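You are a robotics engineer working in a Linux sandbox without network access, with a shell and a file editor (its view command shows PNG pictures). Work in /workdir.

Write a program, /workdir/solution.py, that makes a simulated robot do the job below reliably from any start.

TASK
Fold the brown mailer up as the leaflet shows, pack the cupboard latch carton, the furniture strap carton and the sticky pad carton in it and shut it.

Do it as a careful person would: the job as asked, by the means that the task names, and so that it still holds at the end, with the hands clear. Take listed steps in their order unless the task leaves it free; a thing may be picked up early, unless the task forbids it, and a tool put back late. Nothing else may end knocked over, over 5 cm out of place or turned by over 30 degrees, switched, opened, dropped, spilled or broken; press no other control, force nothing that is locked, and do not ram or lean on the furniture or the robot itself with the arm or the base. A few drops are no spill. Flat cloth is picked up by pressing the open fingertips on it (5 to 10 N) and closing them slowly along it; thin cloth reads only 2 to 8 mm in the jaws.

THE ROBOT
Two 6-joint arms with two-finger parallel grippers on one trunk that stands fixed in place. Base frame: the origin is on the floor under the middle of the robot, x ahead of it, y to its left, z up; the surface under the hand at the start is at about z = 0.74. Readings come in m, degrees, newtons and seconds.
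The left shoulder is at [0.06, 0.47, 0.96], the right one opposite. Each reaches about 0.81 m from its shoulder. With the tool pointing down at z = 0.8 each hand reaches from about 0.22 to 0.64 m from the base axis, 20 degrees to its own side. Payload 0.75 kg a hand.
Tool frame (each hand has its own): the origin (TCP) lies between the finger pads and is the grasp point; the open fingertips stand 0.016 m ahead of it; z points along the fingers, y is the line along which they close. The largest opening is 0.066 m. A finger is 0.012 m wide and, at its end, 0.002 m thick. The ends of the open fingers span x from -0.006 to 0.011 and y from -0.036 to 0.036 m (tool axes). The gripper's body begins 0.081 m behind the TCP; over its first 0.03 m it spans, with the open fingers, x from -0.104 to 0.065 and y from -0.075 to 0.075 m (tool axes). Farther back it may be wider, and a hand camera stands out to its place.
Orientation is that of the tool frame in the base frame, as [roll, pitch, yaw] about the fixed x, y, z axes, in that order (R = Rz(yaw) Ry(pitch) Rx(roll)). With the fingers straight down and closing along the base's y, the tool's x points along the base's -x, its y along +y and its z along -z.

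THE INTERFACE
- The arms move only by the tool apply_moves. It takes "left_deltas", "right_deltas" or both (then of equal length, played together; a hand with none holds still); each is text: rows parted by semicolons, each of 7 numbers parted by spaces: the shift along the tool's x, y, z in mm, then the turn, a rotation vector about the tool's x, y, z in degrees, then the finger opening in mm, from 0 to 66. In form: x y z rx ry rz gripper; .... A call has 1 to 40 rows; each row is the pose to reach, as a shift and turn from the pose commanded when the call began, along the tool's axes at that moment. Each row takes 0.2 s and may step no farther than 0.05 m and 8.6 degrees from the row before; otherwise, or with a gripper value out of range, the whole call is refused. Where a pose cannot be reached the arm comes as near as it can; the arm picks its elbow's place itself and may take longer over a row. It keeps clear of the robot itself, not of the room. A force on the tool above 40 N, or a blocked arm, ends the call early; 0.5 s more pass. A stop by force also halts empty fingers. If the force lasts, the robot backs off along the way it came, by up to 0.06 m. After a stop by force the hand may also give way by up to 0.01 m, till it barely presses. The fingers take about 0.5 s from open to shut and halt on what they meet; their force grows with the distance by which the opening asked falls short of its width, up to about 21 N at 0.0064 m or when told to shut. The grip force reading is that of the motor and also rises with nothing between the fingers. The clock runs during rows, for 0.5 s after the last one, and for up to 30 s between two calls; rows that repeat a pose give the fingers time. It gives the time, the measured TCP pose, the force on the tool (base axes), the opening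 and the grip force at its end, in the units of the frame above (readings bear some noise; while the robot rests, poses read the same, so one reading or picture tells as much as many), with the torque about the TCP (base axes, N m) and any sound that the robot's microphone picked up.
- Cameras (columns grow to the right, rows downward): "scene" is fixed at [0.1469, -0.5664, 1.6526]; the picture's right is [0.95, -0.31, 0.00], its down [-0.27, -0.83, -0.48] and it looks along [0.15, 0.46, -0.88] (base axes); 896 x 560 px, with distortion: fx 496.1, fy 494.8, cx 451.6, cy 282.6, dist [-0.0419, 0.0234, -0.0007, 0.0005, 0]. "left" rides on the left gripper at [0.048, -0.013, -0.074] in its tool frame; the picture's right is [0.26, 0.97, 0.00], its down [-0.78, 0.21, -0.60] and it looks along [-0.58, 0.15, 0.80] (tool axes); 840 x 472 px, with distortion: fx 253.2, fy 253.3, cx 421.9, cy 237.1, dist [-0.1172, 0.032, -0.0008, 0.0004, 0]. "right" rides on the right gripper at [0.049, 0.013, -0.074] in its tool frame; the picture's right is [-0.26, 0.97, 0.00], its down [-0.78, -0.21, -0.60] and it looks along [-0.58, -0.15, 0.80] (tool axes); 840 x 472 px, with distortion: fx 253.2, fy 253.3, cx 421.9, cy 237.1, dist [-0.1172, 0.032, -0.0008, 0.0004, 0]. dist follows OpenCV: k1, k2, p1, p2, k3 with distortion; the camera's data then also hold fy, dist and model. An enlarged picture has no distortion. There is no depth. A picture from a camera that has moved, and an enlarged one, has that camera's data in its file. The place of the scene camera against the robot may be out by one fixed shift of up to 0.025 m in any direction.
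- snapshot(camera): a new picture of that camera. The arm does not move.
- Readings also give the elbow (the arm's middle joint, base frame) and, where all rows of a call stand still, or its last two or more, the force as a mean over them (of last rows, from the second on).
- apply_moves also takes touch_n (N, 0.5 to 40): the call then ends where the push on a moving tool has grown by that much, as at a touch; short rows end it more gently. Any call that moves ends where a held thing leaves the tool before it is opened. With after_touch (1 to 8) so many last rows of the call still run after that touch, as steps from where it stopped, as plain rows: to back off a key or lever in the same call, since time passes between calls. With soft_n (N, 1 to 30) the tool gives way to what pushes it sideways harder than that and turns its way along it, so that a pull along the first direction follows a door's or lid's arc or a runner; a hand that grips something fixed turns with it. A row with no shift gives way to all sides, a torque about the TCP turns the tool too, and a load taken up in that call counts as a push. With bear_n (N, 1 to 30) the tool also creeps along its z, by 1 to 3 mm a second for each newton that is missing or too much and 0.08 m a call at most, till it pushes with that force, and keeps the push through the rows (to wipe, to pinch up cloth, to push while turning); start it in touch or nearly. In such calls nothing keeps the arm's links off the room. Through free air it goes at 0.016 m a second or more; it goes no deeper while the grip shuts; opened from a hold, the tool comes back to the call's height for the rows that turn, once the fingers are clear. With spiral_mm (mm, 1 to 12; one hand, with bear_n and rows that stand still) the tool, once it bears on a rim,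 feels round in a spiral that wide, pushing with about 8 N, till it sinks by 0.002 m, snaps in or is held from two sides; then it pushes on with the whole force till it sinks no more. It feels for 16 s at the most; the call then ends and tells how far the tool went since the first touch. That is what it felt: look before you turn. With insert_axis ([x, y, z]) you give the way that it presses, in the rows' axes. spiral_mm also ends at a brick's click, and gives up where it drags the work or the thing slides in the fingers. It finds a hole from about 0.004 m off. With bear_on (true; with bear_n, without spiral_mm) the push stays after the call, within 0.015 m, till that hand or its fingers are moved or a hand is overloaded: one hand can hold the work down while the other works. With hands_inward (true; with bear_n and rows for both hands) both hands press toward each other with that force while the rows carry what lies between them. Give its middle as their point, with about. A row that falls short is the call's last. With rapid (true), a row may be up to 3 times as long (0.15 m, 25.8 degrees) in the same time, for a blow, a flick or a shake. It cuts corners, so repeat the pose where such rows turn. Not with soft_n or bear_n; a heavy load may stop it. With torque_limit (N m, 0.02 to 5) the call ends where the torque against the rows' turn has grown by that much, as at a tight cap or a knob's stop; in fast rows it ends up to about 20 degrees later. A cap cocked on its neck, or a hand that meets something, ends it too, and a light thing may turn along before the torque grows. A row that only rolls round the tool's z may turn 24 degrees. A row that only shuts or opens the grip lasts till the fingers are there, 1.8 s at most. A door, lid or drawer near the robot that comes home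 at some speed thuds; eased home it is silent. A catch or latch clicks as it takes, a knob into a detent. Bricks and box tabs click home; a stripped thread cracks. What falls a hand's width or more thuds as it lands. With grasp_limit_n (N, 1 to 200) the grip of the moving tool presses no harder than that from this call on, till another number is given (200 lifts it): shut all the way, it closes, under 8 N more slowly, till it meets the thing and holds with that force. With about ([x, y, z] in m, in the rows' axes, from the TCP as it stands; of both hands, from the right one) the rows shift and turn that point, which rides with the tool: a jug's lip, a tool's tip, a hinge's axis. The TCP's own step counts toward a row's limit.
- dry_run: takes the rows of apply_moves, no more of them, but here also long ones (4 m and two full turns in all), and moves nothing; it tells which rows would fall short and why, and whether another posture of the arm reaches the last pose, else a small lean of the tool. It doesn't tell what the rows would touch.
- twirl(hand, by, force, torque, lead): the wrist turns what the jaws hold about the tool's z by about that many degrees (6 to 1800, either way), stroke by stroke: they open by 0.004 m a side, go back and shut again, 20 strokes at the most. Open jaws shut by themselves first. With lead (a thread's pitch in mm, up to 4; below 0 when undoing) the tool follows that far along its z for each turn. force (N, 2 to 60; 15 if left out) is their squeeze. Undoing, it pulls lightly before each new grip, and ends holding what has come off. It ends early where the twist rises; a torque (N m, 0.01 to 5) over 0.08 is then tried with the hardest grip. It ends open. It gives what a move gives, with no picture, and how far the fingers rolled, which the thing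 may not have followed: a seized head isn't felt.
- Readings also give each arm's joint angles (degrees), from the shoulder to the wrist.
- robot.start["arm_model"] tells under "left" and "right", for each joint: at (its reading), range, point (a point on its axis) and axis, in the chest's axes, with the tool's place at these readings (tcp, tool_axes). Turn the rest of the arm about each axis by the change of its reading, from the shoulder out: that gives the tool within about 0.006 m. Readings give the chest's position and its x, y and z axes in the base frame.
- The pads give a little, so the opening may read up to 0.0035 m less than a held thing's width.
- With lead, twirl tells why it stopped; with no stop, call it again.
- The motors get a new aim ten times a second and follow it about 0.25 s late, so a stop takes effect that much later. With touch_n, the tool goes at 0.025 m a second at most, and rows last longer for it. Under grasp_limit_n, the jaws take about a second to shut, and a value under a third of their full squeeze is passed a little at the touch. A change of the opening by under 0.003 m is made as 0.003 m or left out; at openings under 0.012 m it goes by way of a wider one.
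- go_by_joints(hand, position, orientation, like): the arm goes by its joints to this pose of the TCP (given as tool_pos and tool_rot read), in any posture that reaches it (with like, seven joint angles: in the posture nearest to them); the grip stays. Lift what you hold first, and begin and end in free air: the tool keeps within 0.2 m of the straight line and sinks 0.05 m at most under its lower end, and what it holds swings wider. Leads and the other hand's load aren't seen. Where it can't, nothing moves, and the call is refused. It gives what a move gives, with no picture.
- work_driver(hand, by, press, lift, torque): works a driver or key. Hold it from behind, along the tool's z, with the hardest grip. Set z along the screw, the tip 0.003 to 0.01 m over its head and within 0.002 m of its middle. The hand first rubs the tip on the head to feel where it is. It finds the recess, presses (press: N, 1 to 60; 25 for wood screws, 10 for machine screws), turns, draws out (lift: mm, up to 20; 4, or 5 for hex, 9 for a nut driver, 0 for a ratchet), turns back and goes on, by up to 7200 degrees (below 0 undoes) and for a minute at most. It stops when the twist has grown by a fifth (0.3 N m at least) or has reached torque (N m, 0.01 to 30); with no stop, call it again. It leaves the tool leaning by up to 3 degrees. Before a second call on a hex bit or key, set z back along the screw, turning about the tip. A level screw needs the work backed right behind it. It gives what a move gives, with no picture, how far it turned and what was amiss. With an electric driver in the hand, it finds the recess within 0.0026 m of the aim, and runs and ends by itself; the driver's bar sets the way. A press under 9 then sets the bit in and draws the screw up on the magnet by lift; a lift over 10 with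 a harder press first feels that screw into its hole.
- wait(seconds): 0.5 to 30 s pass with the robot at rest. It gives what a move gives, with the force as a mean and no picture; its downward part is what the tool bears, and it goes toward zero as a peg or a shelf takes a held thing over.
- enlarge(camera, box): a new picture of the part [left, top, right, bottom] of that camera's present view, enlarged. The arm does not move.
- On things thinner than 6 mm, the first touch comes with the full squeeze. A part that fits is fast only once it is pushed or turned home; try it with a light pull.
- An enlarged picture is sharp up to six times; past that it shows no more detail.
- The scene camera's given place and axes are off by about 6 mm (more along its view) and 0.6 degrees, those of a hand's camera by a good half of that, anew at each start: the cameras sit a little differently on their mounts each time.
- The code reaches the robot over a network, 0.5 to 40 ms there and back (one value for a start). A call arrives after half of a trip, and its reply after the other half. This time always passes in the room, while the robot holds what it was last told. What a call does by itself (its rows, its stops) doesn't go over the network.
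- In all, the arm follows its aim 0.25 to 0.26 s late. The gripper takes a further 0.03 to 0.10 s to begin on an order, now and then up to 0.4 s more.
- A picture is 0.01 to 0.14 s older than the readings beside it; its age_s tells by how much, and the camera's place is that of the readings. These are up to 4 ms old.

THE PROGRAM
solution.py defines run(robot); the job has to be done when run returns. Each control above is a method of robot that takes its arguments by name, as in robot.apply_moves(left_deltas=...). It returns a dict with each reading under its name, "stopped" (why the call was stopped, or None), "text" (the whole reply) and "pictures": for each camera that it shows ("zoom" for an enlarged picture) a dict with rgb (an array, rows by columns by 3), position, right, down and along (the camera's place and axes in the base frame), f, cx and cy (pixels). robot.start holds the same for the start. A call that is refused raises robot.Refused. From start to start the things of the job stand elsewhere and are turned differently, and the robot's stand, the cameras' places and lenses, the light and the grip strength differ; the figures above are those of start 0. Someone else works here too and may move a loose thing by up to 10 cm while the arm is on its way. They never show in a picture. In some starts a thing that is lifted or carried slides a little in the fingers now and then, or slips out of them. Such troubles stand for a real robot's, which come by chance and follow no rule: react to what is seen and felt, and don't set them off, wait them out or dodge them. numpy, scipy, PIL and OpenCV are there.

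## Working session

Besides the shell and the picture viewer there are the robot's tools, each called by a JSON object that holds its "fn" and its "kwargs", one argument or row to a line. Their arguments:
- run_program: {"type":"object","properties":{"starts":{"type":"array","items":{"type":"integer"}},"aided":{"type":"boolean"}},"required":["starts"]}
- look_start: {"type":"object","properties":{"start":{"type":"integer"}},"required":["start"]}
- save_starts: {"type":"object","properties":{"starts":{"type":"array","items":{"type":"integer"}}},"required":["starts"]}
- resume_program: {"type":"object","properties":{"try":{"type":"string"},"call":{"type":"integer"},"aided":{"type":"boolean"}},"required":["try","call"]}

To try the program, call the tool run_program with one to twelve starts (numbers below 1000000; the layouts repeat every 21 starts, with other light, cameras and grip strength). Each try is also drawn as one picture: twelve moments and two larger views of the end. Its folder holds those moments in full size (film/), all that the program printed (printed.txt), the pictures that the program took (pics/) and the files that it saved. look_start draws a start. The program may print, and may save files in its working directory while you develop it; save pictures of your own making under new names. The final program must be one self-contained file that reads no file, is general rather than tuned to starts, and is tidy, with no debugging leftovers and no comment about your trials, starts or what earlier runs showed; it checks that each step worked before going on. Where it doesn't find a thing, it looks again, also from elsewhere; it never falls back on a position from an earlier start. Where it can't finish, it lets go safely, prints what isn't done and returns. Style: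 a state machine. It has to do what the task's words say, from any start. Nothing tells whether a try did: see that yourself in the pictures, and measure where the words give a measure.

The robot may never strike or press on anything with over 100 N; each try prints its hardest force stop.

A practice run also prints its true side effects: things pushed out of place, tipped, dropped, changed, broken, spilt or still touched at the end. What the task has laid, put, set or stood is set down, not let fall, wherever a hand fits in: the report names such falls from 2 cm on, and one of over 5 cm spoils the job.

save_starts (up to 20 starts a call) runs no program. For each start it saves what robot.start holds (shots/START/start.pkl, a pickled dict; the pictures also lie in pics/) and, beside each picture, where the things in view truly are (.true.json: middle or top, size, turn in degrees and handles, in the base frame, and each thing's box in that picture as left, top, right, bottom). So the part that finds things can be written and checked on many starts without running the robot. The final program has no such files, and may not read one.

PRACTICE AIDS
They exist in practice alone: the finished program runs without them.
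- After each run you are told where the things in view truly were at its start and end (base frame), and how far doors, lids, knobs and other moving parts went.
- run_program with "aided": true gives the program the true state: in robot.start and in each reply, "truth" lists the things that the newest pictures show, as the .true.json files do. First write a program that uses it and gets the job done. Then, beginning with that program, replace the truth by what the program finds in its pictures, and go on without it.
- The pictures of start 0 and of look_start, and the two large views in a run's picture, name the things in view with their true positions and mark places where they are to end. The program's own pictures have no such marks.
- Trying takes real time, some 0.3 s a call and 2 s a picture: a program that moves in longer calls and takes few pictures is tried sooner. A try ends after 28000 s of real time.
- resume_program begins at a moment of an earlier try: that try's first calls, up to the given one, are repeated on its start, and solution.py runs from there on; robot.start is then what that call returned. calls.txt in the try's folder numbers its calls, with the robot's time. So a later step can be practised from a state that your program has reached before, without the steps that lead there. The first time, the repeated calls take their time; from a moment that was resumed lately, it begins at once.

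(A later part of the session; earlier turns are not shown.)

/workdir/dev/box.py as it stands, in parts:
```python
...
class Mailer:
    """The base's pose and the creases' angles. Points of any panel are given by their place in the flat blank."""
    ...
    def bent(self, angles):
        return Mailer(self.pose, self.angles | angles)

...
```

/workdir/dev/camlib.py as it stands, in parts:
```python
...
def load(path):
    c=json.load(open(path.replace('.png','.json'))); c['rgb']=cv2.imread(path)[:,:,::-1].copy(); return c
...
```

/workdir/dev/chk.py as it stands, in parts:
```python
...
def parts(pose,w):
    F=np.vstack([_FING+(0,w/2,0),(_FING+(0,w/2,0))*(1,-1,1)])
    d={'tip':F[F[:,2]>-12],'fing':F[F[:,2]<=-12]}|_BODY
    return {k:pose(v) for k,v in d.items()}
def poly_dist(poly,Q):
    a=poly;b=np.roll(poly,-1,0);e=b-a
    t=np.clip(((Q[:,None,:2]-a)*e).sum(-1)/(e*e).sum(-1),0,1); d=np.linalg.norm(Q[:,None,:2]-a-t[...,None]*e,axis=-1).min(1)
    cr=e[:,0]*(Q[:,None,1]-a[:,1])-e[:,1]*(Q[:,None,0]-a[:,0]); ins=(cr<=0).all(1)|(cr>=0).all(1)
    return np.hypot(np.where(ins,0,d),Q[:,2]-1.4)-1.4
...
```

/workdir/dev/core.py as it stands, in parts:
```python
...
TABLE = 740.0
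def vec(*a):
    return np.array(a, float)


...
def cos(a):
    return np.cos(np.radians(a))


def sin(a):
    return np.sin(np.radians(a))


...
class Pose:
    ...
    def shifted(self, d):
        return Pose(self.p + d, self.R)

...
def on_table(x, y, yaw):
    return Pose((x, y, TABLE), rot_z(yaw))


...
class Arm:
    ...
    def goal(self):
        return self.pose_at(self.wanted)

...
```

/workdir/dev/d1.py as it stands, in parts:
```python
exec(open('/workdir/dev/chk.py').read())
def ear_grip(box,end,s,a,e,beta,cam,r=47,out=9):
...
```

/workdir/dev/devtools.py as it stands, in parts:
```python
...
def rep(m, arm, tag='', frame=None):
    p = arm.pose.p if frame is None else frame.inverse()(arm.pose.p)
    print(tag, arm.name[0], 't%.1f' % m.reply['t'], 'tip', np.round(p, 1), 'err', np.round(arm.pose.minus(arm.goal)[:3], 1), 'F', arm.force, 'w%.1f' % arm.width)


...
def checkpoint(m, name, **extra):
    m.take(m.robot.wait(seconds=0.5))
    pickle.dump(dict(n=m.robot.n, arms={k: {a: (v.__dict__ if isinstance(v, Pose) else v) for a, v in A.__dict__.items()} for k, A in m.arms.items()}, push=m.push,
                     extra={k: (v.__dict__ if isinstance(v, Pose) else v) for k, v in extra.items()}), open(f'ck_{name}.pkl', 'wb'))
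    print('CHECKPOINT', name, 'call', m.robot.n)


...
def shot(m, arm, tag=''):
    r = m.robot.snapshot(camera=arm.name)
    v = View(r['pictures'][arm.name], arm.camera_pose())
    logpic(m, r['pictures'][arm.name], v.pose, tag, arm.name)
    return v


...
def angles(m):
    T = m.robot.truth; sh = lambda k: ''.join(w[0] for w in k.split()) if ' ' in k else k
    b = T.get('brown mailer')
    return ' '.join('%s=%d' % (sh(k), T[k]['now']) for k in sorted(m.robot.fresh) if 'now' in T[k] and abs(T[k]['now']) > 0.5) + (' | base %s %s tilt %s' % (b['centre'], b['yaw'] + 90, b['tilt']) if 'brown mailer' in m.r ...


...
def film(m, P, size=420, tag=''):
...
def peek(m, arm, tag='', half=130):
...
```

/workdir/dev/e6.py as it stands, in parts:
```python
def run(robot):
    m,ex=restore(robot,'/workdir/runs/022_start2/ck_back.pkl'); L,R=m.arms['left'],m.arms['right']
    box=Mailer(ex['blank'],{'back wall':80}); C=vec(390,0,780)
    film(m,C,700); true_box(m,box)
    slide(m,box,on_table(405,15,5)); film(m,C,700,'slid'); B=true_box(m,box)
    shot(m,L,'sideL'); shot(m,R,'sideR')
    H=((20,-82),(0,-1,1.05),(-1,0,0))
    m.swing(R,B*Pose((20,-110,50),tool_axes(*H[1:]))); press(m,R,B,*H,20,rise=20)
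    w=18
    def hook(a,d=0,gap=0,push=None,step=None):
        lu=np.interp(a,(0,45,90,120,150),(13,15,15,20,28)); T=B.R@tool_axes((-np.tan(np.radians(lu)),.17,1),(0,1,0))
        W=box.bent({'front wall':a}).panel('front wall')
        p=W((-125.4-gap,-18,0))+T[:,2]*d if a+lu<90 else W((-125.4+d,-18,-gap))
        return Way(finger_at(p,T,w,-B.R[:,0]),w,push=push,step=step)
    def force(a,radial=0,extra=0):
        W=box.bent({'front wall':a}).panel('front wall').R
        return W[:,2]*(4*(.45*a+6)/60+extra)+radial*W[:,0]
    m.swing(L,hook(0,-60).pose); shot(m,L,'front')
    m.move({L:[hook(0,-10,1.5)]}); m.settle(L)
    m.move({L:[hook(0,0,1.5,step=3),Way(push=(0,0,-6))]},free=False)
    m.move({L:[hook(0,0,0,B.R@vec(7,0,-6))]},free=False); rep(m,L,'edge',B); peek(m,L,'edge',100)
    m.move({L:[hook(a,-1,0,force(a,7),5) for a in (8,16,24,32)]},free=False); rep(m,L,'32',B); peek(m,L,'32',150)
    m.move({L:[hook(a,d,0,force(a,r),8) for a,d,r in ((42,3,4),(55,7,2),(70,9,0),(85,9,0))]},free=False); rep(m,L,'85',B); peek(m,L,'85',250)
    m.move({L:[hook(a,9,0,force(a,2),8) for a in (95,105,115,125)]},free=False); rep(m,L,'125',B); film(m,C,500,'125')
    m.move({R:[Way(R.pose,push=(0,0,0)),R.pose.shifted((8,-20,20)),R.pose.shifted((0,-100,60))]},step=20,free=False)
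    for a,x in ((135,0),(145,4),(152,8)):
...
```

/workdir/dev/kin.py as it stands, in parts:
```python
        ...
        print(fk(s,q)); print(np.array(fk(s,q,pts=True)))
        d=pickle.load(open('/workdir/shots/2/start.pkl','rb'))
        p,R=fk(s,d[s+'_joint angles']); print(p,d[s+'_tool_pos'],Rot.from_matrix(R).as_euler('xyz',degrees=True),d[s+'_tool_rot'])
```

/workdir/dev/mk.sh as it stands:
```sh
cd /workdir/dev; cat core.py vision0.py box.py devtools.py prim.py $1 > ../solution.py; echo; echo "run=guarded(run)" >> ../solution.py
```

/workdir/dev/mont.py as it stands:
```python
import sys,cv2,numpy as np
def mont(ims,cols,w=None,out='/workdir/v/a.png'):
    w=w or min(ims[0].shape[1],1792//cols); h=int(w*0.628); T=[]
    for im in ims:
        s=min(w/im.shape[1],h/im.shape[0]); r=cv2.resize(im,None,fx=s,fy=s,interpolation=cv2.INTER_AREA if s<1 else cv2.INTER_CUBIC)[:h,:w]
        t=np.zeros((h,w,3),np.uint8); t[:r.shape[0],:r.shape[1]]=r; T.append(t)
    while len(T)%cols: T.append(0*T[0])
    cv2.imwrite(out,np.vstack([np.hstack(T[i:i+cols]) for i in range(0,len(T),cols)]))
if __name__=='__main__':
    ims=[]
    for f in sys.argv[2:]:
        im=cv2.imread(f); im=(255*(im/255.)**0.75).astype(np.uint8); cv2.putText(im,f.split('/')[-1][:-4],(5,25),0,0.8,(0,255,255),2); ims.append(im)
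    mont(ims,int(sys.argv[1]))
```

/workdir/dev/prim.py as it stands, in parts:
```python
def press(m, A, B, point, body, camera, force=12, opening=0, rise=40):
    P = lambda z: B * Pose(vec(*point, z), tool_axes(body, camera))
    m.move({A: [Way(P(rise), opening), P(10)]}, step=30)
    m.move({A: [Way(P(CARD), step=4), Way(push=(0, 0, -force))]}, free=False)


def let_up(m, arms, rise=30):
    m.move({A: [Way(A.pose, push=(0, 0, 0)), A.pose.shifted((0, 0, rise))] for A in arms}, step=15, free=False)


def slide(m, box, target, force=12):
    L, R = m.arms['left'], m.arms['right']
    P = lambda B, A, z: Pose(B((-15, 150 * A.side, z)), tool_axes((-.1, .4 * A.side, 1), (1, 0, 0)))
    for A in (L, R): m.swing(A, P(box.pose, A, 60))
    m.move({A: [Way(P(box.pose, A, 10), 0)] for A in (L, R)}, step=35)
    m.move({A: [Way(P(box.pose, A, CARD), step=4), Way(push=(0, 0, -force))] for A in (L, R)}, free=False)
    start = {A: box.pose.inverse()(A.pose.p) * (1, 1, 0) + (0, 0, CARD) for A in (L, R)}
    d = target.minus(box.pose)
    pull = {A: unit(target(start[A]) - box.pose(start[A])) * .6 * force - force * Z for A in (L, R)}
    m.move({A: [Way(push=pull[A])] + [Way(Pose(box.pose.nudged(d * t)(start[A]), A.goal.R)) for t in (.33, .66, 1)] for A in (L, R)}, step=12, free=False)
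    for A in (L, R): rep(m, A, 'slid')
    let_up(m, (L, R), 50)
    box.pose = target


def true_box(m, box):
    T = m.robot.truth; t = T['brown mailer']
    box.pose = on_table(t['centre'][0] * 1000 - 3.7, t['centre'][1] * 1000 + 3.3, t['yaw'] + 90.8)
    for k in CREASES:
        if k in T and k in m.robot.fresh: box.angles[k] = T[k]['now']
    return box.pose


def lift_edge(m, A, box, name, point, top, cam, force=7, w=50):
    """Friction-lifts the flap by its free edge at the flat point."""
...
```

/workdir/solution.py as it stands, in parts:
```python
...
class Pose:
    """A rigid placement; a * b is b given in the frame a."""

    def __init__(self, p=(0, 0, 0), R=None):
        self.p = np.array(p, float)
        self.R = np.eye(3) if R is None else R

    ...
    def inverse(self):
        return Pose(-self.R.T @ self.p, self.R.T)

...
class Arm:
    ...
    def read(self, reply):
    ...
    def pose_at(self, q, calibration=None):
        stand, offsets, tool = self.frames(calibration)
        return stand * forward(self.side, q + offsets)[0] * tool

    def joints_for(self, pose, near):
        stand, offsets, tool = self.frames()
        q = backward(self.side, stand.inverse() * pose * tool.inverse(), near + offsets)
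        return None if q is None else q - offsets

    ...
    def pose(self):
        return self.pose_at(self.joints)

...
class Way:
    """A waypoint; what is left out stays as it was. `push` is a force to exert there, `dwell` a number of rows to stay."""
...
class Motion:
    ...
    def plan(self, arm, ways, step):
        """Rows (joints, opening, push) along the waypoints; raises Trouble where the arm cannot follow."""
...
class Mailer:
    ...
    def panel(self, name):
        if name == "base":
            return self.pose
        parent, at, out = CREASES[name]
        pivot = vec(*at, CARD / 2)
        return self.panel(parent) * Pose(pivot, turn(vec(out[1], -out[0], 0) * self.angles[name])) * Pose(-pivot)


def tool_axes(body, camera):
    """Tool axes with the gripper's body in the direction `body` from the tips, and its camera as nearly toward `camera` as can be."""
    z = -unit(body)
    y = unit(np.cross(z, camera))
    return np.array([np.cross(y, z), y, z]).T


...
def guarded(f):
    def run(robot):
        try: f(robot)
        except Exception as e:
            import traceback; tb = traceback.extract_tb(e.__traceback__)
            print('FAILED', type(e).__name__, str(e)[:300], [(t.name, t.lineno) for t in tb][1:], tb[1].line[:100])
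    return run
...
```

{"fn": "resume_program", "kwargs": {
  "try": "022_start2",
  "call": 164,
  "aided": true
}}

```text
start 2: the program ran to its end; ended at 178 s after 4 calls; force stops 0; side effects: none; picture: runs/023_start2/film.png
truly, at the start (base frame, m): brown mailer middle [0.323, -0.035, 0.741], turned -109.0 degrees; cupboard latch carton middle [0.394, 0.347, 0.748], turned -29.0 degrees; brown mailer inside top [0.327, -0.036, 0.743], turned -109.0 degrees; furniture strap carton middle [0.433, -0.279, 0.748], turned 149.0 degrees; sticky pad carton middle [0.417, -0.375, 0.748], turned 26.0 degrees; brown mailer left front ear middle [0.275, 0.103, 0.741], turned to -0.0 degrees (shut 90.0, open 0.0); brown mailer left outer wall middle [0.364, 0.087, 0.741], turned to -0.0 degrees (shut 90.0, open 0.0); brown mailer front wall middle [0.237, -0.006, 0.741], turned to 0.0 degrees (shut 90.0, open 0.0); brown mailer left wall top middle [0.376, 0.123, 0.741], turned to 0.0 degrees (shut 90.0, open 0.0); brown mailer left inner wall middle [0.388, 0.158, 0.741], turned to 0.0 degrees (shut 90.0, open 0.0); brown mailer right inner wall middle [0.258, -0.227, 0.741], turned to 0.0 degrees (shut 90.0, open 0.0); brown mailer right wall top middle [0.27, -0.192, 0.741], turned to 0.0 degrees (shut 90.0, open 0.0); brown mailer right back ear middle [0.371, -0.172, 0.741], turned to 0.0 degrees (shut 90.0, open 0.0); brown mailer right outer wall middle [0.282, -0.156, 0.741], turned to -0.0 degrees (shut 90.0, open 0.0); brown mailer left back ear middle [0.445, 0.046, 0.741], turned to 0.0 degrees (shut 90.0, open 0.0); brown mailer right lid wing middle [0.459, -0.194, 0.741], turned to 0.0 degrees (shut 90.0, open 0.0)
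truly, at the end (base frame, m): brown mailer middle [0.344, -0.013, 0.742], turned -106.0 degrees; cupboard latch carton middle [0.394, 0.347, 0.748], turned -29.0 degrees; brown mailer inside top [0.348, -0.014, 0.743], turned -106.0 degrees; furniture strap carton middle [0.455, -0.292, 0.748], turned 134.0 degrees; sticky pad carton middle [0.417, -0.375, 0.748], turned 26.0 degrees; brown mailer left wall top middle [0.389, 0.147, 0.742], turned to 0.1 degrees (shut 90.0, open 0.0); brown mailer right wall top middle [0.3, -0.173, 0.742], turned to 0.1 degrees (shut 90.0, open 0.0); brown mailer right outer wall middle [0.31, -0.136, 0.742], turned to 0.0 degrees (shut 90.0, open 0.0); brown mailer left inner wall middle [0.399, 0.182, 0.742], turned to -0.0 degrees (shut 90.0, open 0.0); brown mailer left outer wall middle [0.379, 0.11, 0.742], turned to -0.0 degrees (shut 90.0, open 0.0); brown mailer right inner wall middle [0.29, -0.209, 0.742], turned to 0.0 degrees (shut 90.0, open 0.0); brown mailer right back ear middle [0.376, -0.141, 0.774], turned to -12.8 degrees (shut 90.0, open 0.0); brown mailer right lid wing middle [0.379, -0.135, 0.865], turned to 0.1 degrees (shut 90.0, open 0.0); brown mailer right front ear middle [0.227, -0.1, 0.742], turned to 0.3 degrees (shut 90.0, open 0.0); brown mailer left front ear middle [0.289, 0.122, 0.742], turned to 0.9 degrees (shut 90.0, open 0.0); brown mailer left back ear middle [0.442, 0.076, 0.774], turned to -25.3 degrees (shut 90.0, open 0.0)
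truly, parts that move: brown mailer left front ear turns from 90 (shut) to 0 (open) degrees: -0 at the start, -0 to 0.9 on the way, 0.9 at the end; brown mailer left outer wall turns from 90 (shut) to 0 (open) degrees: -0 at the start, -0 to 0.9 on the way, -0 at the end; brown mailer front wall turns from 90 (shut) to 0 (open) degrees: 0 at the start, 0 to 0.4 on the way, 0.3 at the end; brown mailer left wall top turns from 90 (shut) to 0 (open) degrees: 0 at the start, 0 to 0.1 on the way, 0.1 at the end; brown mailer left inner wall turns from 90 (shut) to 0 (open) degrees: 0 at the start, 0 to 0 on the way, -0 at the end; brown mailer right inner wall turns from 90 (shut) to 0 (open) degrees: 0 at the start, 0 to 0 on the way, 0 at the end; brown mailer right wall top turns from 90 (shut) to 0 (open) degrees: 0 at the start, 0 to 0.2 on the way, 0.1 at the end; brown mailer right back ear turns from 90 (shut) to 0 (open) degrees: 0 at the start, -30.8 to 0.1 on the way, -12.8 at the end
  [1 ] lbe=-25 lfe=0 | base [0.35, -0.002, 0.741] -14.0 tilt 0
FAILED Trouble the right arm cannot reach [ 297. -141.  750.] [('run', 733), ('slide', 695), ('move', 273), ('plan', 246)] slide(m,box,on_table(405,15,5)); film(m,C,700,'slid'); B=true_box(m,box)
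```

```bash
cd /workdir/dev; cat > fake.py <<'EOF'
"""Offline run of solution.py with perfect tracking; reports reach, singularities and clearances."""
import sys,pickle,types,builtins
from scipy.spatial import cKDTree
G={}; exec(open('/workdir/dev/chk.py').read(),G); parts,poly_dist=G['parts'],G['poly_dist']
src=open('/workdir/solution.py').read().replace('run=guarded(run)','')
S={'__name__':'sol'}; exec(compile(src,'solution.py','exec'),S); np=S['np']
BOX=[None]; _init=S['Mailer'].__init__
def init(s,*a,**k):
    _init(s,*a,**k)
    if sys._getframe(1).f_code.co_name in('run','restore','__init__'): BOX[0]=s
S['Mailer'].__init__=init
class Rob:
    start=pickle.load(open('/workdir/shots/2/start.pkl','rb')); Refused=Exception
def restore(robot,path):
    d=pickle.load(open(path,'rb')); m=S['Motion'](S['Counted'](robot,0)); P=S['Pose']
    un=lambda v:P(v['p'],v['R']) if isinstance(v,dict) and set(v)=={'p','R'} else v
    for k,A in m.arms.items(): A.__dict__.update({a:un(v) for a,v in d['arms'][k].items()})
    m.push=d['push']; return m,{k:un(v) for k,v in d['extra'].items()}
ab=lambda n:''.join(x[0] for x in n.split()) if ' ' in n else n
def report(m,arm,rows,kind):
    worst={}; box=BOX[0]; other=[a for a in m.arms.values() if a is not arm][0]
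    tree=cKDTree(np.vstack(list(parts(other.goal,other.opening).values())))
    def note(k,d,lim):
        if d<lim: worst[k]=min(worst.get(k,99),d)
    for q,w,*_ in rows[::max(1,len(rows)//8)]+rows[-1:]:
        P=parts(arm.pose_at(q),w); note('q5',abs(q[4]),14); note('q6room',175-abs(q[5]),10)
        for k,p in P.items():
            if k not in('tip','fing'): note(k+'/table',p[:,2].min()-740,8)
            note(k+'/plat',np.hypot(np.maximum(p[:,0]-170,0),np.maximum(p[:,2]-833,0)).min(),15)
            note(k+'/leaf',(600+.2*(p[:,2]-740)-p[:,0]).min(),10)
            if box and k!='tip':
                for n,poly in S['PANELS'].items(): note(k+'/'+ab(n),poly_dist(poly,box.panel(n).inverse()(p)).min(),2 if k=='fing' else 7)
        note('other',tree.query(np.vstack(list(P.values())))[0].min(),15)
    if worst:
        f=sys._getframe(2); print('  !',f.f_code.co_name,f.f_lineno-(N0 if f.f_lineno>N0 else 0),kind,arm.name[0],' '.join('%s=%.0f'%x for x in worst.items()))
N0=src[:src.rindex('def run(robot)')].count('\n')
def move(m,paths,step=25.,free=True,**o):
    plans={a:m.plan(a,w,step) for a,w in paths.items()}
    for a,rows in plans.items():
        a.wanted=a.joints=a.aim=rows[-1][0]; a.opening=a.width=rows[-1][1]; m.push[a.name]=rows[-1][2]
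    for a,rows in plans.items(): report(m,a,rows,'move')
def swing(m,a,pose,near=None):
    q=a.joints_for(pose,a.wanted if near is None else near)
    if q is None or (abs(q[[3,5]])>172).any(): raise S['Trouble']('swing %s %s'%(pose.p,q))
    rows=[(a.wanted+(q-a.wanted)*t,a.opening) for t in np.linspace(0,1,9)]; a.wanted=a.joints=a.aim=q; report(m,a,rows,'swing')
M=S['Motion']; M.move=move; M.swing=swing; M.settle=lambda *a,**k:None
nop=lambda *a,**k:None
S.update(restore=restore,film=nop,peek=nop,shot=nop,rep=nop,checkpoint=nop,look=nop,true_box=lambda m,b:b.pose,print=nop,FAKE=True)
try: S['run'](Rob())
except Exception as e:
    import traceback; print('FAILED',repr(e),[(t.name,t.lineno-(N0 if t.lineno>N0 else 0)) for t in traceback.extract_tb(e.__traceback__)][1:])
else: print('ok')
EOF
python3 - <<'EOF'
s=open('prim.py').read()
s=s.replace("Pose(B((-15, 150 * A.side, z)), tool_axes((-.1, .4 * A.side, 1), (1, 0, 0)))\n    for A in (L, R): m.swing(A, P(box.pose, A, 60))\n    m.move({A: [Way(P(box.pose, A, 10), 0)] for A in (L, R)}, step=35)",
"Pose(B((0, 190 * A.side, z)), tool_axes(Z, (0, A.side, 0)))\n    m.move({A: [Way(P(box.pose, A, 60), 0), P(box.pose, A, 10)] for A in (L, R)}, step=35)")
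open('prim.py','w').write(s)
s=open('e6.py').read()
s=s.replace("m.swing(R,B*Pose((20,-110,50),tool_axes(*H[1:]))); press","m.move({R:[B*Pose((10,-150,50),tool_axes(*H[1:]))]}); press").replace("m.swing(L,hook(0,-60).pose)","m.move({L:[hook(0,-60)]})")
open('e6.py','w').write(s)
EOF
sh mk.sh e6.py; python3 fake.py
```

```text
  ! slide 699 move r wrist/rlw=-1 dummy/rlw=-1 fing/rbe=1 rail/rlw=3 dummy/lid=-1
  ! let_up 688 move r fing/rbe=1 rail/rlw=1 dummy/rlw=-1 dummy/lid=-1 wrist/rlw=-1 dummy/tf=3 fing/rlw=-0
  ! press 683 move r dummy/rlw=4
  ! press 684 move r rail/riw=7
  ! run 25 move r rail/riw=7
ok
```

```bash
cd /workdir/dev; python3 - <<'EOF'
s=open('prim.py').read()
s=s.replace("    let_up(m, (L, R), 50)\n    box.pose = target\n","    box.pose = target\n    let_up(m, (L, R), 50)\n")
open('prim.py','w').write(s)
s=open('e6.py').read()
s=s.replace("    film(m,C,700); true_box(m,box)","    box.pose=on_table(346,1,-13); m.move({A:[A.goal.shifted((-30,70*A.side,0))] for A in (L,R)}); film(m,C,700); true_box(m,box)")
open('e6.py','w').write(s)
EOF
sh mk.sh e6.py; python3 fake.py
```

```text
  ! slide 699 move r rail/rlw=0 wrist/rlw=-1 dummy/rlw=-1 dummy/lid=-1 fing/rbe=-0
  ! press 683 move r dummy/rlw=4
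  ! press 684 move r rail/riw=7
  ! run 25 move r rail/riw=7
ok
```

{"fn": "resume_program", "kwargs": {
  "try": "022_start2",
  "call": 164,
  "aided": true
}}

```text
start 2: the program ran to its end; ended at 220 s after 41 calls; force stops 0; side effects: none; picture: runs/024_start2/film.png
truly, at the start (base frame, m): brown mailer middle [0.323, -0.035, 0.741], turned -109.0 degrees; cupboard latch carton middle [0.394, 0.347, 0.748], turned -29.0 degrees; brown mailer inside top [0.327, -0.036, 0.743], turned -109.0 degrees; furniture strap carton middle [0.433, -0.279, 0.748], turned 149.0 degrees; sticky pad carton middle [0.417, -0.375, 0.748], turned 26.0 degrees; brown mailer left front ear middle [0.275, 0.103, 0.741], turned to -0.0 degrees (shut 90.0, open 0.0); brown mailer left outer wall middle [0.364, 0.087, 0.741], turned to -0.0 degrees (shut 90.0, open 0.0); brown mailer front wall middle [0.237, -0.006, 0.741], turned to 0.0 degrees (shut 90.0, open 0.0); brown mailer left wall top middle [0.376, 0.123, 0.741], turned to 0.0 degrees (shut 90.0, open 0.0); brown mailer left inner wall middle [0.388, 0.158, 0.741], turned to 0.0 degrees (shut 90.0, open 0.0); brown mailer right inner wall middle [0.258, -0.227, 0.741], turned to 0.0 degrees (shut 90.0, open 0.0); brown mailer right wall top middle [0.27, -0.192, 0.741], turned to 0.0 degrees (shut 90.0, open 0.0); brown mailer right back ear middle [0.371, -0.172, 0.741], turned to 0.0 degrees (shut 90.0, open 0.0); brown mailer right outer wall middle [0.282, -0.156, 0.741], turned to -0.0 degrees (shut 90.0, open 0.0); brown mailer left back ear middle [0.445, 0.046, 0.741], turned to 0.0 degrees (shut 90.0, open 0.0); brown mailer right lid wing middle [0.459, -0.194, 0.741], turned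 to 0.0 degrees (shut 90.0, open 0.0)
truly, at the end (base frame, m): brown mailer middle [0.398, 0.016, 0.741], turned -93.0 degrees; cupboard latch carton middle [0.394, 0.347, 0.748], turned -29.0 degrees; brown mailer inside top [0.402, 0.015, 0.743], turned -93.0 degrees; furniture strap carton middle [0.455, -0.292, 0.748], turned 134.0 degrees; sticky pad carton middle [0.417, -0.375, 0.748], turned 26.0 degrees; brown mailer right inner wall middle [0.387, -0.187, 0.742], turned to 0.1 degrees (shut 90.0, open 0.0); brown mailer right wall top middle [0.389, -0.15, 0.742], turned to -0.1 degrees (shut 90.0, open 0.0); brown mailer right back ear middle [0.459, -0.102, 0.773], turned to -12.8 degrees (shut 90.0, open 0.0); brown mailer right outer wall middle [0.391, -0.112, 0.742], turned to 0.0 degrees (shut 90.0, open 0.0); brown mailer right lid wing middle [0.469, -0.096, 0.864], turned to 0.1 degrees (shut 90.0, open 0.0); brown mailer front wall middle [0.308, 0.021, 0.742], turned to 0.0 degrees (shut 90.0, open 0.0); brown mailer right front ear middle [0.302, -0.094, 0.742], turned to 0.3 degrees (shut 90.0, open 0.0); brown mailer lid middle [0.475, 0.011, 0.864], turned to -0.0 degrees (shut 90.0, open 0.0); brown mailer left front ear middle [0.315, 0.136, 0.742], turned to 0.9 degrees (shut 90.0, open 0.0); brown mailer back wall middle [0.46, 0.012, 0.776], turned to 80.7 degrees (shut 90.0, open 0.0); brown mailer tuck flap middle [0.489, 0.011, 0.948], turned to 0.0 degrees (shut 90.0, open 0.0)
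truly, parts that move: brown mailer left front ear turns from 90 (shut) to 0 (open) degrees: -0 at the start, -0 to 0.9 on the way, 0.9 at the end; brown mailer left outer wall turns from 90 (shut) to 0 (open) degrees: -0 at the start, -0 to -0 on the way, 0 at the end; brown mailer front wall turns from 90 (shut) to 0 (open) degrees: 0 at the start, 0 to 0.3 on the way, 0 at the end; brown mailer left wall top turns from 90 (shut) to 0 (open) degrees: 0 at the start, -0.1 to 0.1 on the way, -0 at the end; brown mailer left inner wall turns from 90 (shut) to 0 (open) degrees: 0 at the start, 0 to 0.1 on the way, 0 at the end; brown mailer right inner wall turns from 90 (shut) to 0 (open) degrees: 0 at the start, 0 to 0.1 on the way, 0.1 at the end; brown mailer right wall top turns from 90 (shut) to 0 (open) degrees: 0 at the start, -0.1 to 0.2 on the way, -0.1 at the end; brown mailer right back ear turns from 90 (shut) to 0 (open) degrees: 0 at the start, -12.8 to 0 on the way, -12.8 at the end
  [1 ] lbe=-25 lfe=0 rbe=-12 | base [0.35, -0.002, 0.741] -14.0 tilt 0
slid l t181.3 tip [390.6 220.8 742.8] err [ 4.  16.8 -0. ] F [ 0.7 -2.1  3.7] w0.0
slid r t181.3 tip [ 429.2 -182.8  741.9] err [ 8.  -7.6 -0.9] F [-8.  -4.  11.1] w0.0
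  [2 slid] lbe=-25 lfe=0 rbe=-12 | base [0.395, 0.015, 0.741] -2.0 tilt 0
edge l t200.4 tip [-115.5  -18.3    2.5] err [ 1.1 -0.3  0.5] F [-7.   1.2  9.3] w19.2
  [6 edge] bw=80 lfe=0 rbe=-12 | base [0.395, 0.015, 0.741] -2.0 tilt 0
32 l t202.8 tip [-84.5  -7.5  41. ] err [23.   9.9  1. ] F [-0.2 -1.9 -2.9] w18.0
  [7 32] bw=80 lfe=0 rbe=-12 | base [0.398, 0.016, 0.741] -3.0 tilt 0
85 l t205.4 tip [-43.6 -12.6  66.1] err [10.9  5.2  2.8] F [-2.9  5.3  1.2] w18.0
  [8 85] bw=80 lfe=0 rbe=-12 | base [0.398, 0.016, 0.741] -3.0 tilt 0
125 l t207.6 tip [ -9.2 -10.8  50.9] err [ 5.9  7.1 -3.7] F [-0.9  2.5  1.9] w18.0
  [9 125] bw=80 lbe=-25 rbe=-12 | base [0.398, 0.016, 0.741] -3.0 tilt 0
a135 l t211.9 tip [ -7.9 -11.7  40.3] err [-0.8  6.3 -8.2] F [ 0.  -0.6  1.7] w18.0
  [10 a135] bw=80 lbe=-25 rbe=-12 | base [0.398, 0.016, 0.741] -3.0 tilt 0
a145 l t212.9 tip [-4.2 -7.  24.9] err [ -3.8  11.1 -16.1] F [ 0.  -0.3  2.1] w18.0
  [11 a145] bw=80 lbe=-25 rbe=-12 | base [0.398, 0.016, 0.741] -3.0 tilt 0
a152 l t213.9 tip [-7.2 -4.3  9. ] err [-10.6  13.9 -26. ] F [-1.2  2.3  1.3] w18.0
  [12 a152] bw=80 lfe=0 rbe=-12 | base [0.398, 0.016, 0.741] -3.0 tilt 0
  [13 free] bw=80 lfe=0 rbe=-12 | base [0.398, 0.016, 0.741] -3.0 tilt 0
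CHECKPOINT front call 205
```

```bash
cd /workdir/runs/024_start2; ls pics | head -20; python3 /workdir/dev/mont.py 2 f006* f007* pics/*left.png pics/*right.png
```

```text
198_scene.json
198_scene.png
199_zoom.json
199_zoom.png
205_zoom.json
205_zoom.png
206_left.json
206_left.png
207_right.json
207_right.png
213_left.json
213_left.png
221_zoom.json
221_zoom.png
224_zoom.json
224_zoom.png
226_zoom.json
226_zoom.png
228_zoom.json
228_zoom.png
```

View /workdir/v/a.png

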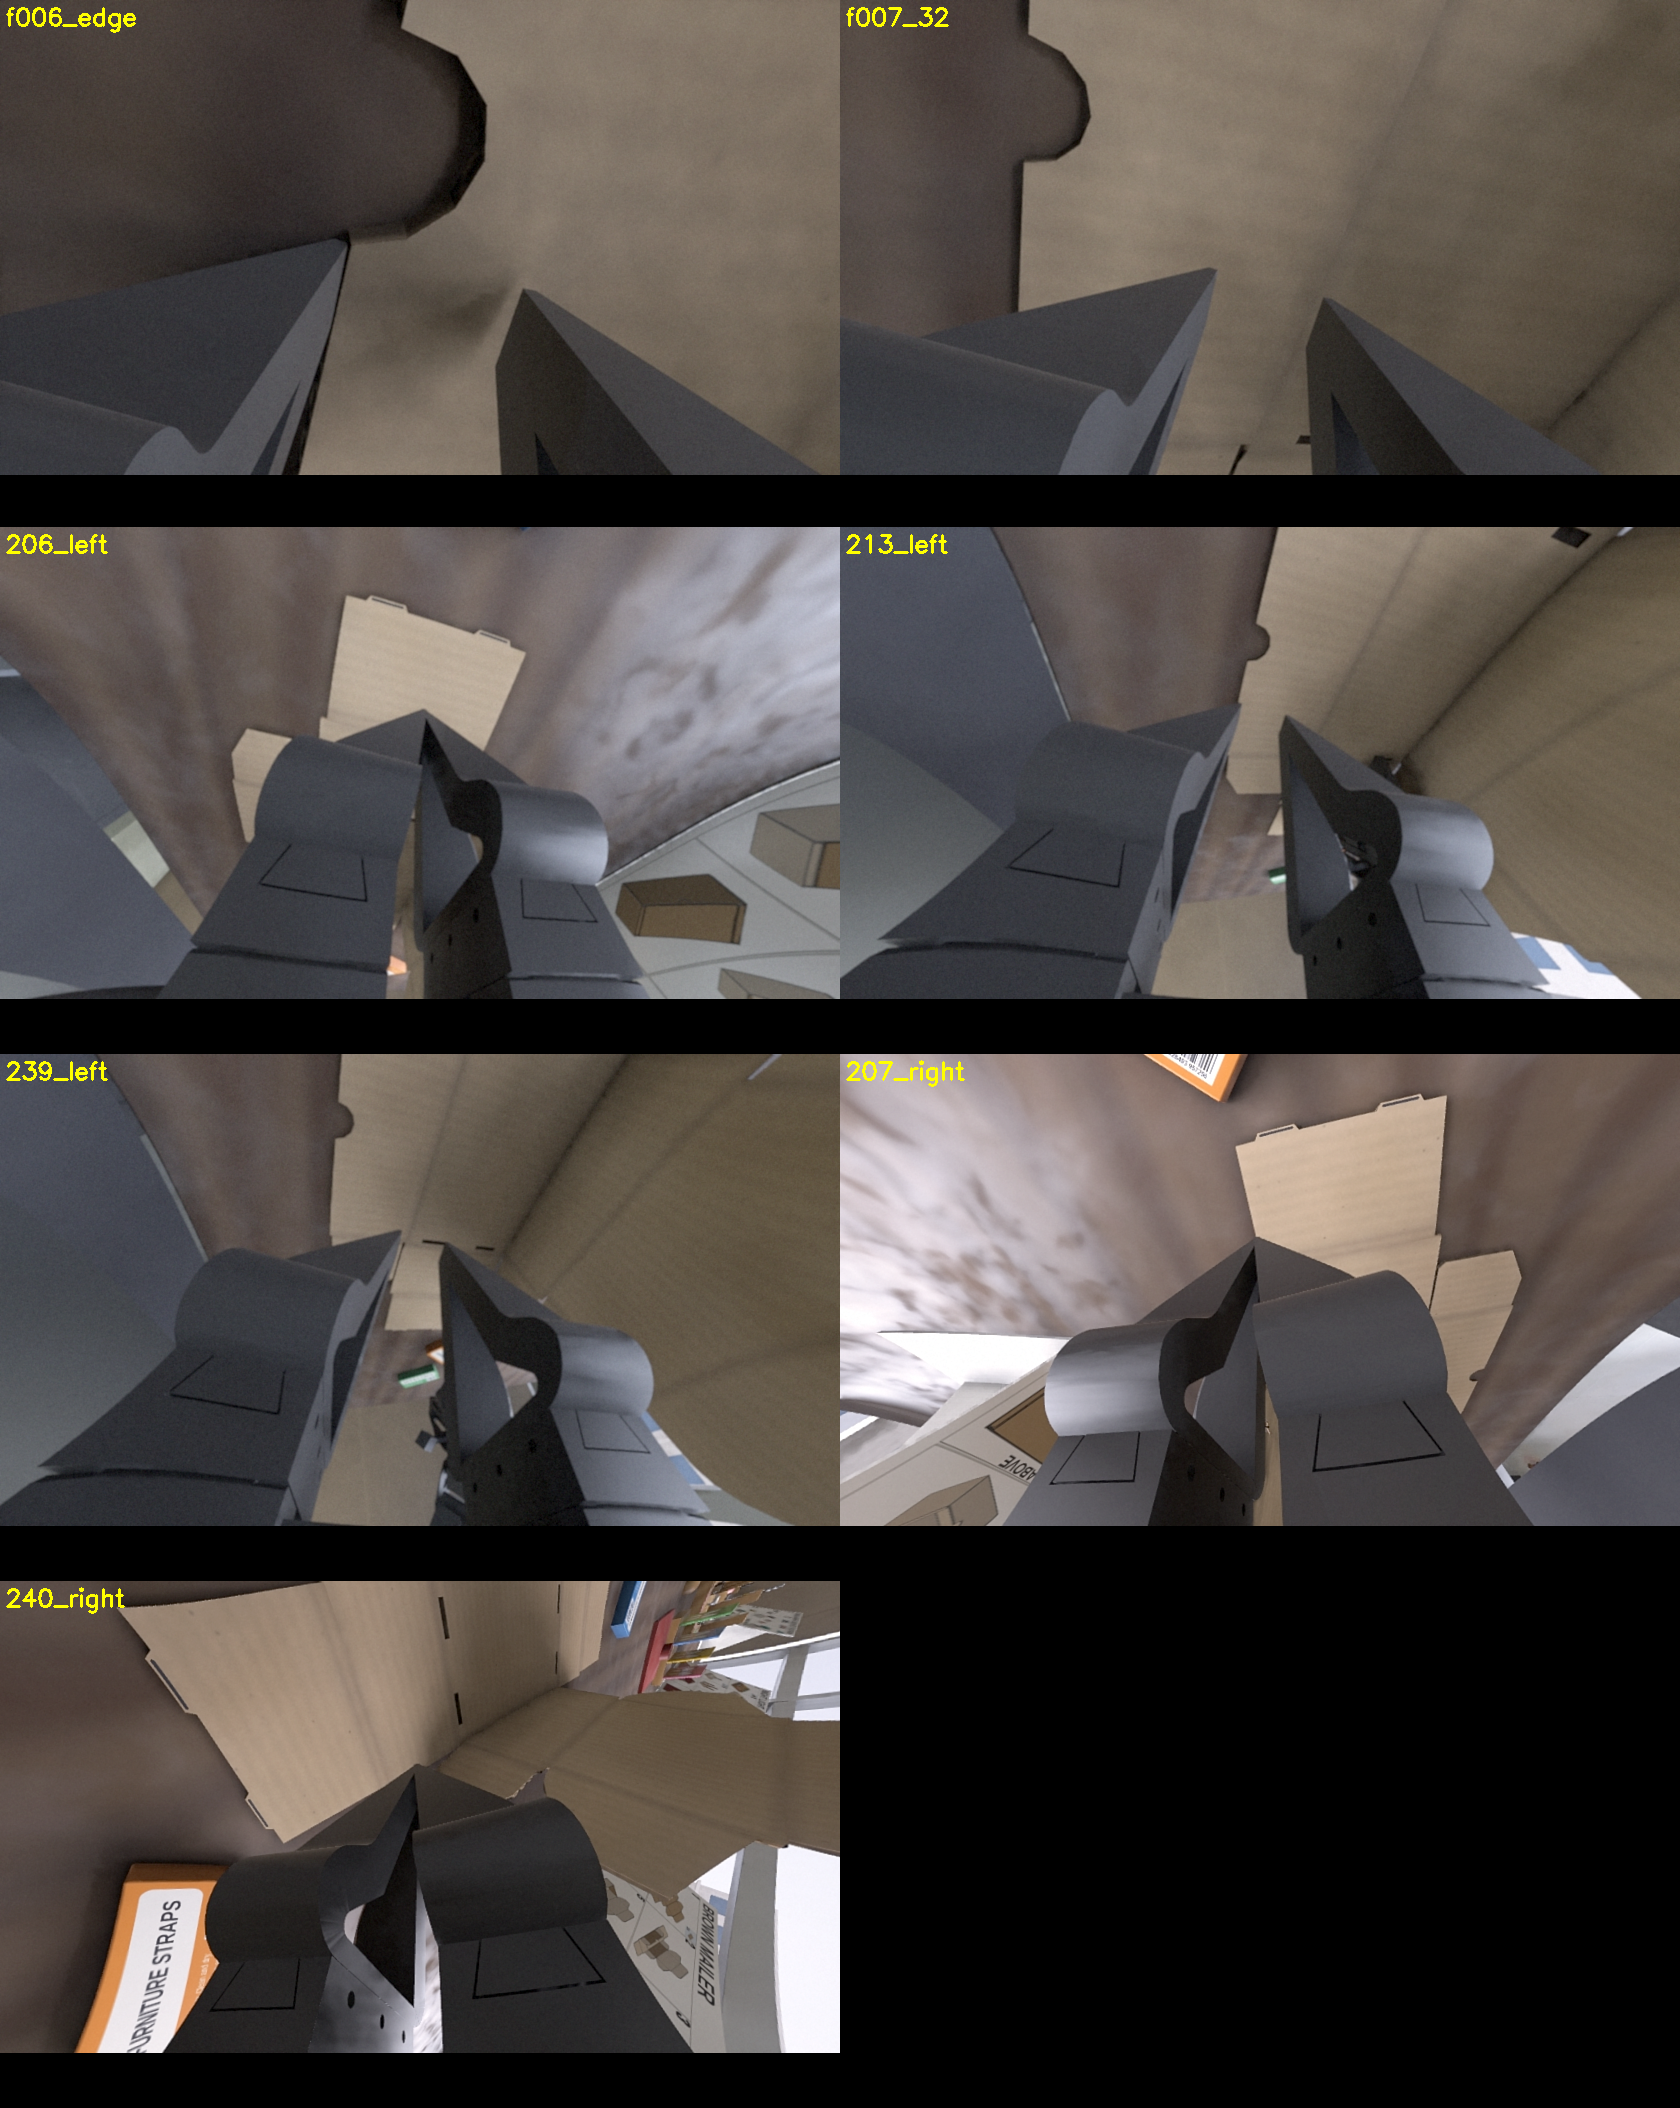

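```bash
cd /workdir/dev; cat >> prim.py <<'EOF'


SWING = {"back": dict(su=1, cam=-1, ear=(50, 42, 25, 0, -25, -48, -62), beta=(15, 15, 15, 15, 15, 15, 15), hold=-22),
         "front": dict(su=-1, cam=-1, ear=(50, 42, 25, 0, -25, -45, -55), beta=(0, 10, 24, 29, 29, 29, 29), hold=-12)}


def fold_wall(m, box, end, C):
    L, R = m.arms['left'], m.arms['right']; S = SWING[end]; su = S['su']; wall, ear = end + ' wall', f'left {end} ear'
    press(m, R, box.pose, (S['hold'], -15), (0, -.15, 1), (0, -1, 0), 22, rise=100)
    lift_edge(m, L, box, ear, (101 * su, 141.5), 50, (-1, 0, 0), force=6)
    r = [47]
    def fork(a, w=0, out=9, push=None, z=1.4, beta=None):
        e, b = (np.interp(a, (0, 30, 60, 90, 110, 130, 150), S[k]) for k in ('ear', 'beta')); b = b if beta is None else beta
        E = box.bent({wall: a, ear: e}).panel(ear)
        return Way(E * Pose((su * (56.5 + r[0]), 90 + out, z), tool_axes((su * sin(b), cos(b), 0), (S['cam'], 0, 0))), w, push=push)
    def force(a, radial=0):
        W = box.bent({wall: a}).panel(wall).R
        return W[:, 2] * 4 * (.45 * a + 6) / r[0] - su * radial * W[:, 0]
    m.move({L: [fork(0, 30, 45, (0, 0, 0), 15, 0), fork(0, 14, 25, z=6), fork(0, 14, 9, z=6)]}, step=10, free=False); rep(m, L, 'in', box.pose)
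    m.move({L: [fork(0), Way(dwell=2)]}, free=False); rep(m, L, 'pinch', box.pose); peek(m, L, 'pinch', 250)
    m.move({L: [fork(x, push=force(x)) for x in np.linspace(0, 90, 10)[1:]]}, step=10, free=False); rep(m, L, 'a90', box.pose); film(m, C, 600, 'a90')
    box.angles[wall] = 90
    if not globals().get('FAKE'): r[0] = L.pose.p[2] - TABLE - 1.4 - 9 * sin(S['beta'][3]) * 0
    m.move({L: [fork(92, push=force(92, 6))]}, free=False)
    let_up(m, [R], 15); m.move({R: [R.goal.shifted((0, 0, 70)), R.goal.shifted((0, -160, 70))]})
    press(m, R, box.pose, (0, -185), Z, (0, -1, 0), 18, rise=60); rep(m, L, 'alone', box.pose); film(m, C, 600, 'alone')
    m.move({L: [fork(x, push=force(x, 4)) for x in np.linspace(92, 135, 6)[1:]]}, step=10, free=False); rep(m, L, 'a135', box.pose); film(m, C, 600, 'a135')
    m.move({L: [fork(x, push=force(x, 2) - f * Z) for x, f in ((143, 4), (150, 10))]}, step=10, free=False); rep(m, L, 'a150', box.pose); film(m, C, 600, 'a150')
    m.move({L: [fork(x, push=force(x) * max(0, x - 80) / 70) for x in np.linspace(140, 80, 7)]}, step=10, free=False); rep(m, L, 'back', box.pose)
    box.angles[wall] = 80
    m.move({L: [fork(80, 36), Way(dwell=2), fork(80, 36, 80)]}, step=15, free=False); let_up(m, [R], 60); film(m, C, 600, 'free')
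EOF
cat > e7.py <<'EOF'
def run(robot):
    m,ex=restore(robot,'/workdir/runs/024_start2/ck_front.pkl'); L,R=m.arms['left'],m.arms['right']
    box=Mailer(ex['blank'],{'back wall':80}); C=vec(390,0,780); B=box.pose
    m.move({L:[L.goal.shifted((0,130,0)),B*Pose((-100,150,60),tool_axes((0,.15,1),(-1,0,0)))],R:[B*Pose((-12,-130,110),tool_axes((0,-.15,1),(0,-1,0)))]})
    fold_wall(m,box,'front',C)
    shot(m,L,'after'); shot(m,R,'afterR')
    checkpoint(m,'front',blank=true_box(m,box))
EOF
sh mk.sh e7.py; python3 fake.py
```

```text
  ! press 684 move r rail/lid=6
  ! fold_wall 748 move l dummy/table=8
  ! fold_wall 751 move l fing/lfe=-1
  ! let_up 688 move r rail/lid=6
  ! fold_wall 754 move l fing/lfe=-1
  ! fold_wall 756 move l fing/lfe=-1 dummy/table=7
  ! fold_wall 758 move l dummy/table=7
ok
```

{"fn": "resume_program", "kwargs": {
  "try": "024_start2",
  "call": 205,
  "aided": true
}}

```text
start 2: the program ran to its end; ended at 272 s after 33 calls; force stops 0; side effects: none; picture: runs/025_start2/film.png
truly, at the start (base frame, m): brown mailer middle [0.323, -0.035, 0.741], turned -109.0 degrees; cupboard latch carton middle [0.394, 0.347, 0.748], turned -29.0 degrees; brown mailer inside top [0.327, -0.036, 0.743], turned -109.0 degrees; furniture strap carton middle [0.433, -0.279, 0.748], turned 149.0 degrees; sticky pad carton middle [0.417, -0.375, 0.748], turned 26.0 degrees; brown mailer left front ear middle [0.275, 0.103, 0.741], turned to -0.0 degrees (shut 90.0, open 0.0); brown mailer left outer wall middle [0.364, 0.087, 0.741], turned to -0.0 degrees (shut 90.0, open 0.0); brown mailer front wall middle [0.237, -0.006, 0.741], turned to 0.0 degrees (shut 90.0, open 0.0); brown mailer left wall top middle [0.376,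 0.123, 0.741], turned to 0.0 degrees (shut 90.0, open 0.0); brown mailer left inner wall middle [0.388, 0.158, 0.741], turned to 0.0 degrees (shut 90.0, open 0.0); brown mailer right inner wall middle [0.258, -0.227, 0.741], turned to 0.0 degrees (shut 90.0, open 0.0); brown mailer right wall top middle [0.27, -0.192, 0.741], turned to 0.0 degrees (shut 90.0, open 0.0); brown mailer right back ear middle [0.371, -0.172, 0.741], turned to 0.0 degrees (shut 90.0, open 0.0); brown mailer right outer wall middle [0.282, -0.156, 0.741], turned to -0.0 degrees (shut 90.0, open 0.0); brown mailer left back ear middle [0.445, 0.046, 0.741], turned to 0.0 degrees (shut 90.0, open 0.0); brown mailer right lid wing middle [0.459, -0.194, 0.741], turned to 0.0 degrees (shut 90.0, open 0.0)
truly, at the end (base frame, m): brown mailer middle [0.398, 0.016, 0.741], turned -93.0 degrees; cupboard latch carton middle [0.401, 0.379, 0.748], turned -16.0 degrees; brown mailer inside top [0.402, 0.015, 0.743], turned -93.0 degrees; furniture strap carton middle [0.455, -0.292, 0.748], turned 134.0 degrees; sticky pad carton middle [0.417, -0.375, 0.748], turned 26.0 degrees; brown mailer right wall top middle [0.389, -0.15, 0.742], turned to -0.2 degrees (shut 90.0, open 0.0); brown mailer left wall top middle [0.408, 0.181, 0.742], turned to -0.0 degrees (shut 90.0, open 0.0); brown mailer left inner wall middle [0.41, 0.218, 0.742], turned to 0.0 degrees (shut 90.0, open 0.0); brown mailer right inner wall middle [0.387, -0.187, 0.741], turned to 0.2 degrees (shut 90.0, open 0.0); brown mailer right outer wall middle [0.391, -0.112, 0.742], turned to 0.0 degrees (shut 90.0, open 0.0); brown mailer left front ear middle [0.315, 0.136, 0.742], turned to 0.0 degrees (shut 90.0, open 0.0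); brown mailer left outer wall middle [0.406, 0.143, 0.742], turned to 0.0 degrees (shut 90.0, open 0.0); brown mailer right back ear middle [0.459, -0.103, 0.773], turned to -12.8 degrees (shut 90.0, open 0.0); brown mailer right lid wing middle [0.469, -0.096, 0.864], turned to 0.1 degrees (shut 90.0, open 0.0); brown mailer right front ear middle [0.302, -0.094, 0.742], turned to 0.3 degrees (shut 90.0, open 0.0); brown mailer left back ear middle [0.477, 0.124, 0.772], turned to -25.3 degrees (shut 90.0, open 0.0)
truly, parts that move: brown mailer left front ear turns from 90 (shut) to 0 (open) degrees: -0 at the start, -0.1 to 0.9 on the way, 0 at the end; brown mailer left outer wall turns from 90 (shut) to 0 (open) degrees: -0 at the start, -0 to -0 on the way, 0 at the end; brown mailer front wall turns from 90 (shut) to 0 (open) degrees: 0 at the start, 0 to 0.3 on the way, 0 at the end; brown mailer left wall top turns from 90 (shut) to 0 (open) degrees: 0 at the start, -0.1 to 0.1 on the way, -0 at the end; brown mailer left inner wall turns from 90 (shut) to 0 (open) degrees: 0 at the start, 0 to 0.1 on the way, 0 at the end; brown mailer right inner wall turns from 90 (shut) to 0 (open) degrees: 0 at the start, 0 to 0.2 on the way, 0.2 at the end; brown mailer right wall top turns from 90 (shut) to 0 (open) degrees: 0 at the start, -0.2 to 0.2 on the way, -0.2 at the end; brown mailer right back ear turns from 90 (shut) to 0 (open) degrees: 0 at the start, -12.8 to 0 on the way, -12.8 at the end
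edge at [-100.31  141.26    2.46] expected (-101, 141.5)
lifted to [-106.08  120.45   38.53] expected [-101.    123.41   40.59]
in l t240.4 tip [-103.    91.6   10.2] err [ 0.5 -0.7 -1.1] F [-1.5  2.2  2.1] w13.9
pinch l t241.8 tip [-104.4   94.9    6.4] err [-0.9 -0.8 -1.9] F [ 0.6 -0.7  1.3] w0.0
  [1 pinch] bw=80 rbe=-12 | base [0.399, 0.016, 0.741] -3.0 tilt 0
a90 l t246.1 tip [-44.7 101.9  50.4] err [11.9  2.5  2. ] F [ 3.  -1.7 -4.3] w0.0
  [2 a90] bw=80 lbe=-25 rbe=-12 | base [0.399, 0.016, 0.741] -3.0 tilt 0
alone l t255.8 tip [-49.1 104.2  46.5] err [ 6.3  4.9 -3.9] F [ 1.   0.  -3.4] w0.0
  [3 alone] lbe=-25 rbe=-12 | base [0.399, 0.016, 0.742] -3.0 tilt 0
a135 l t258.8 tip [-27.6 100.2  33.1] err [-1.   4.2 -7.7] F [-2.5  1.6  2.2] w0.0
  [4 a135] lbe=-25 rbe=-12 | base [0.399, 0.016, 0.742] -3.0 tilt 0
a150 l t260.4 tip [-25.3 108.2  12.4] err [ -7.1  13.3 -19.9] F [-3.8  1.9  1.8] w0.0
  [5 a150] lbe=-25 rbe=-12 | base [0.399, 0.016, 0.742] -3.0 tilt 0
back l t265.4 tip [-62.7  97.9  48.6] err [ 1.  -1.  -1.3] F [-2.4  0.8  2.1] w0.0
  [6 free] lbe=-25 rbe=-12 | base [0.398, 0.016, 0.741] -3.0 tilt 0
CHECKPOINT front call 238
```

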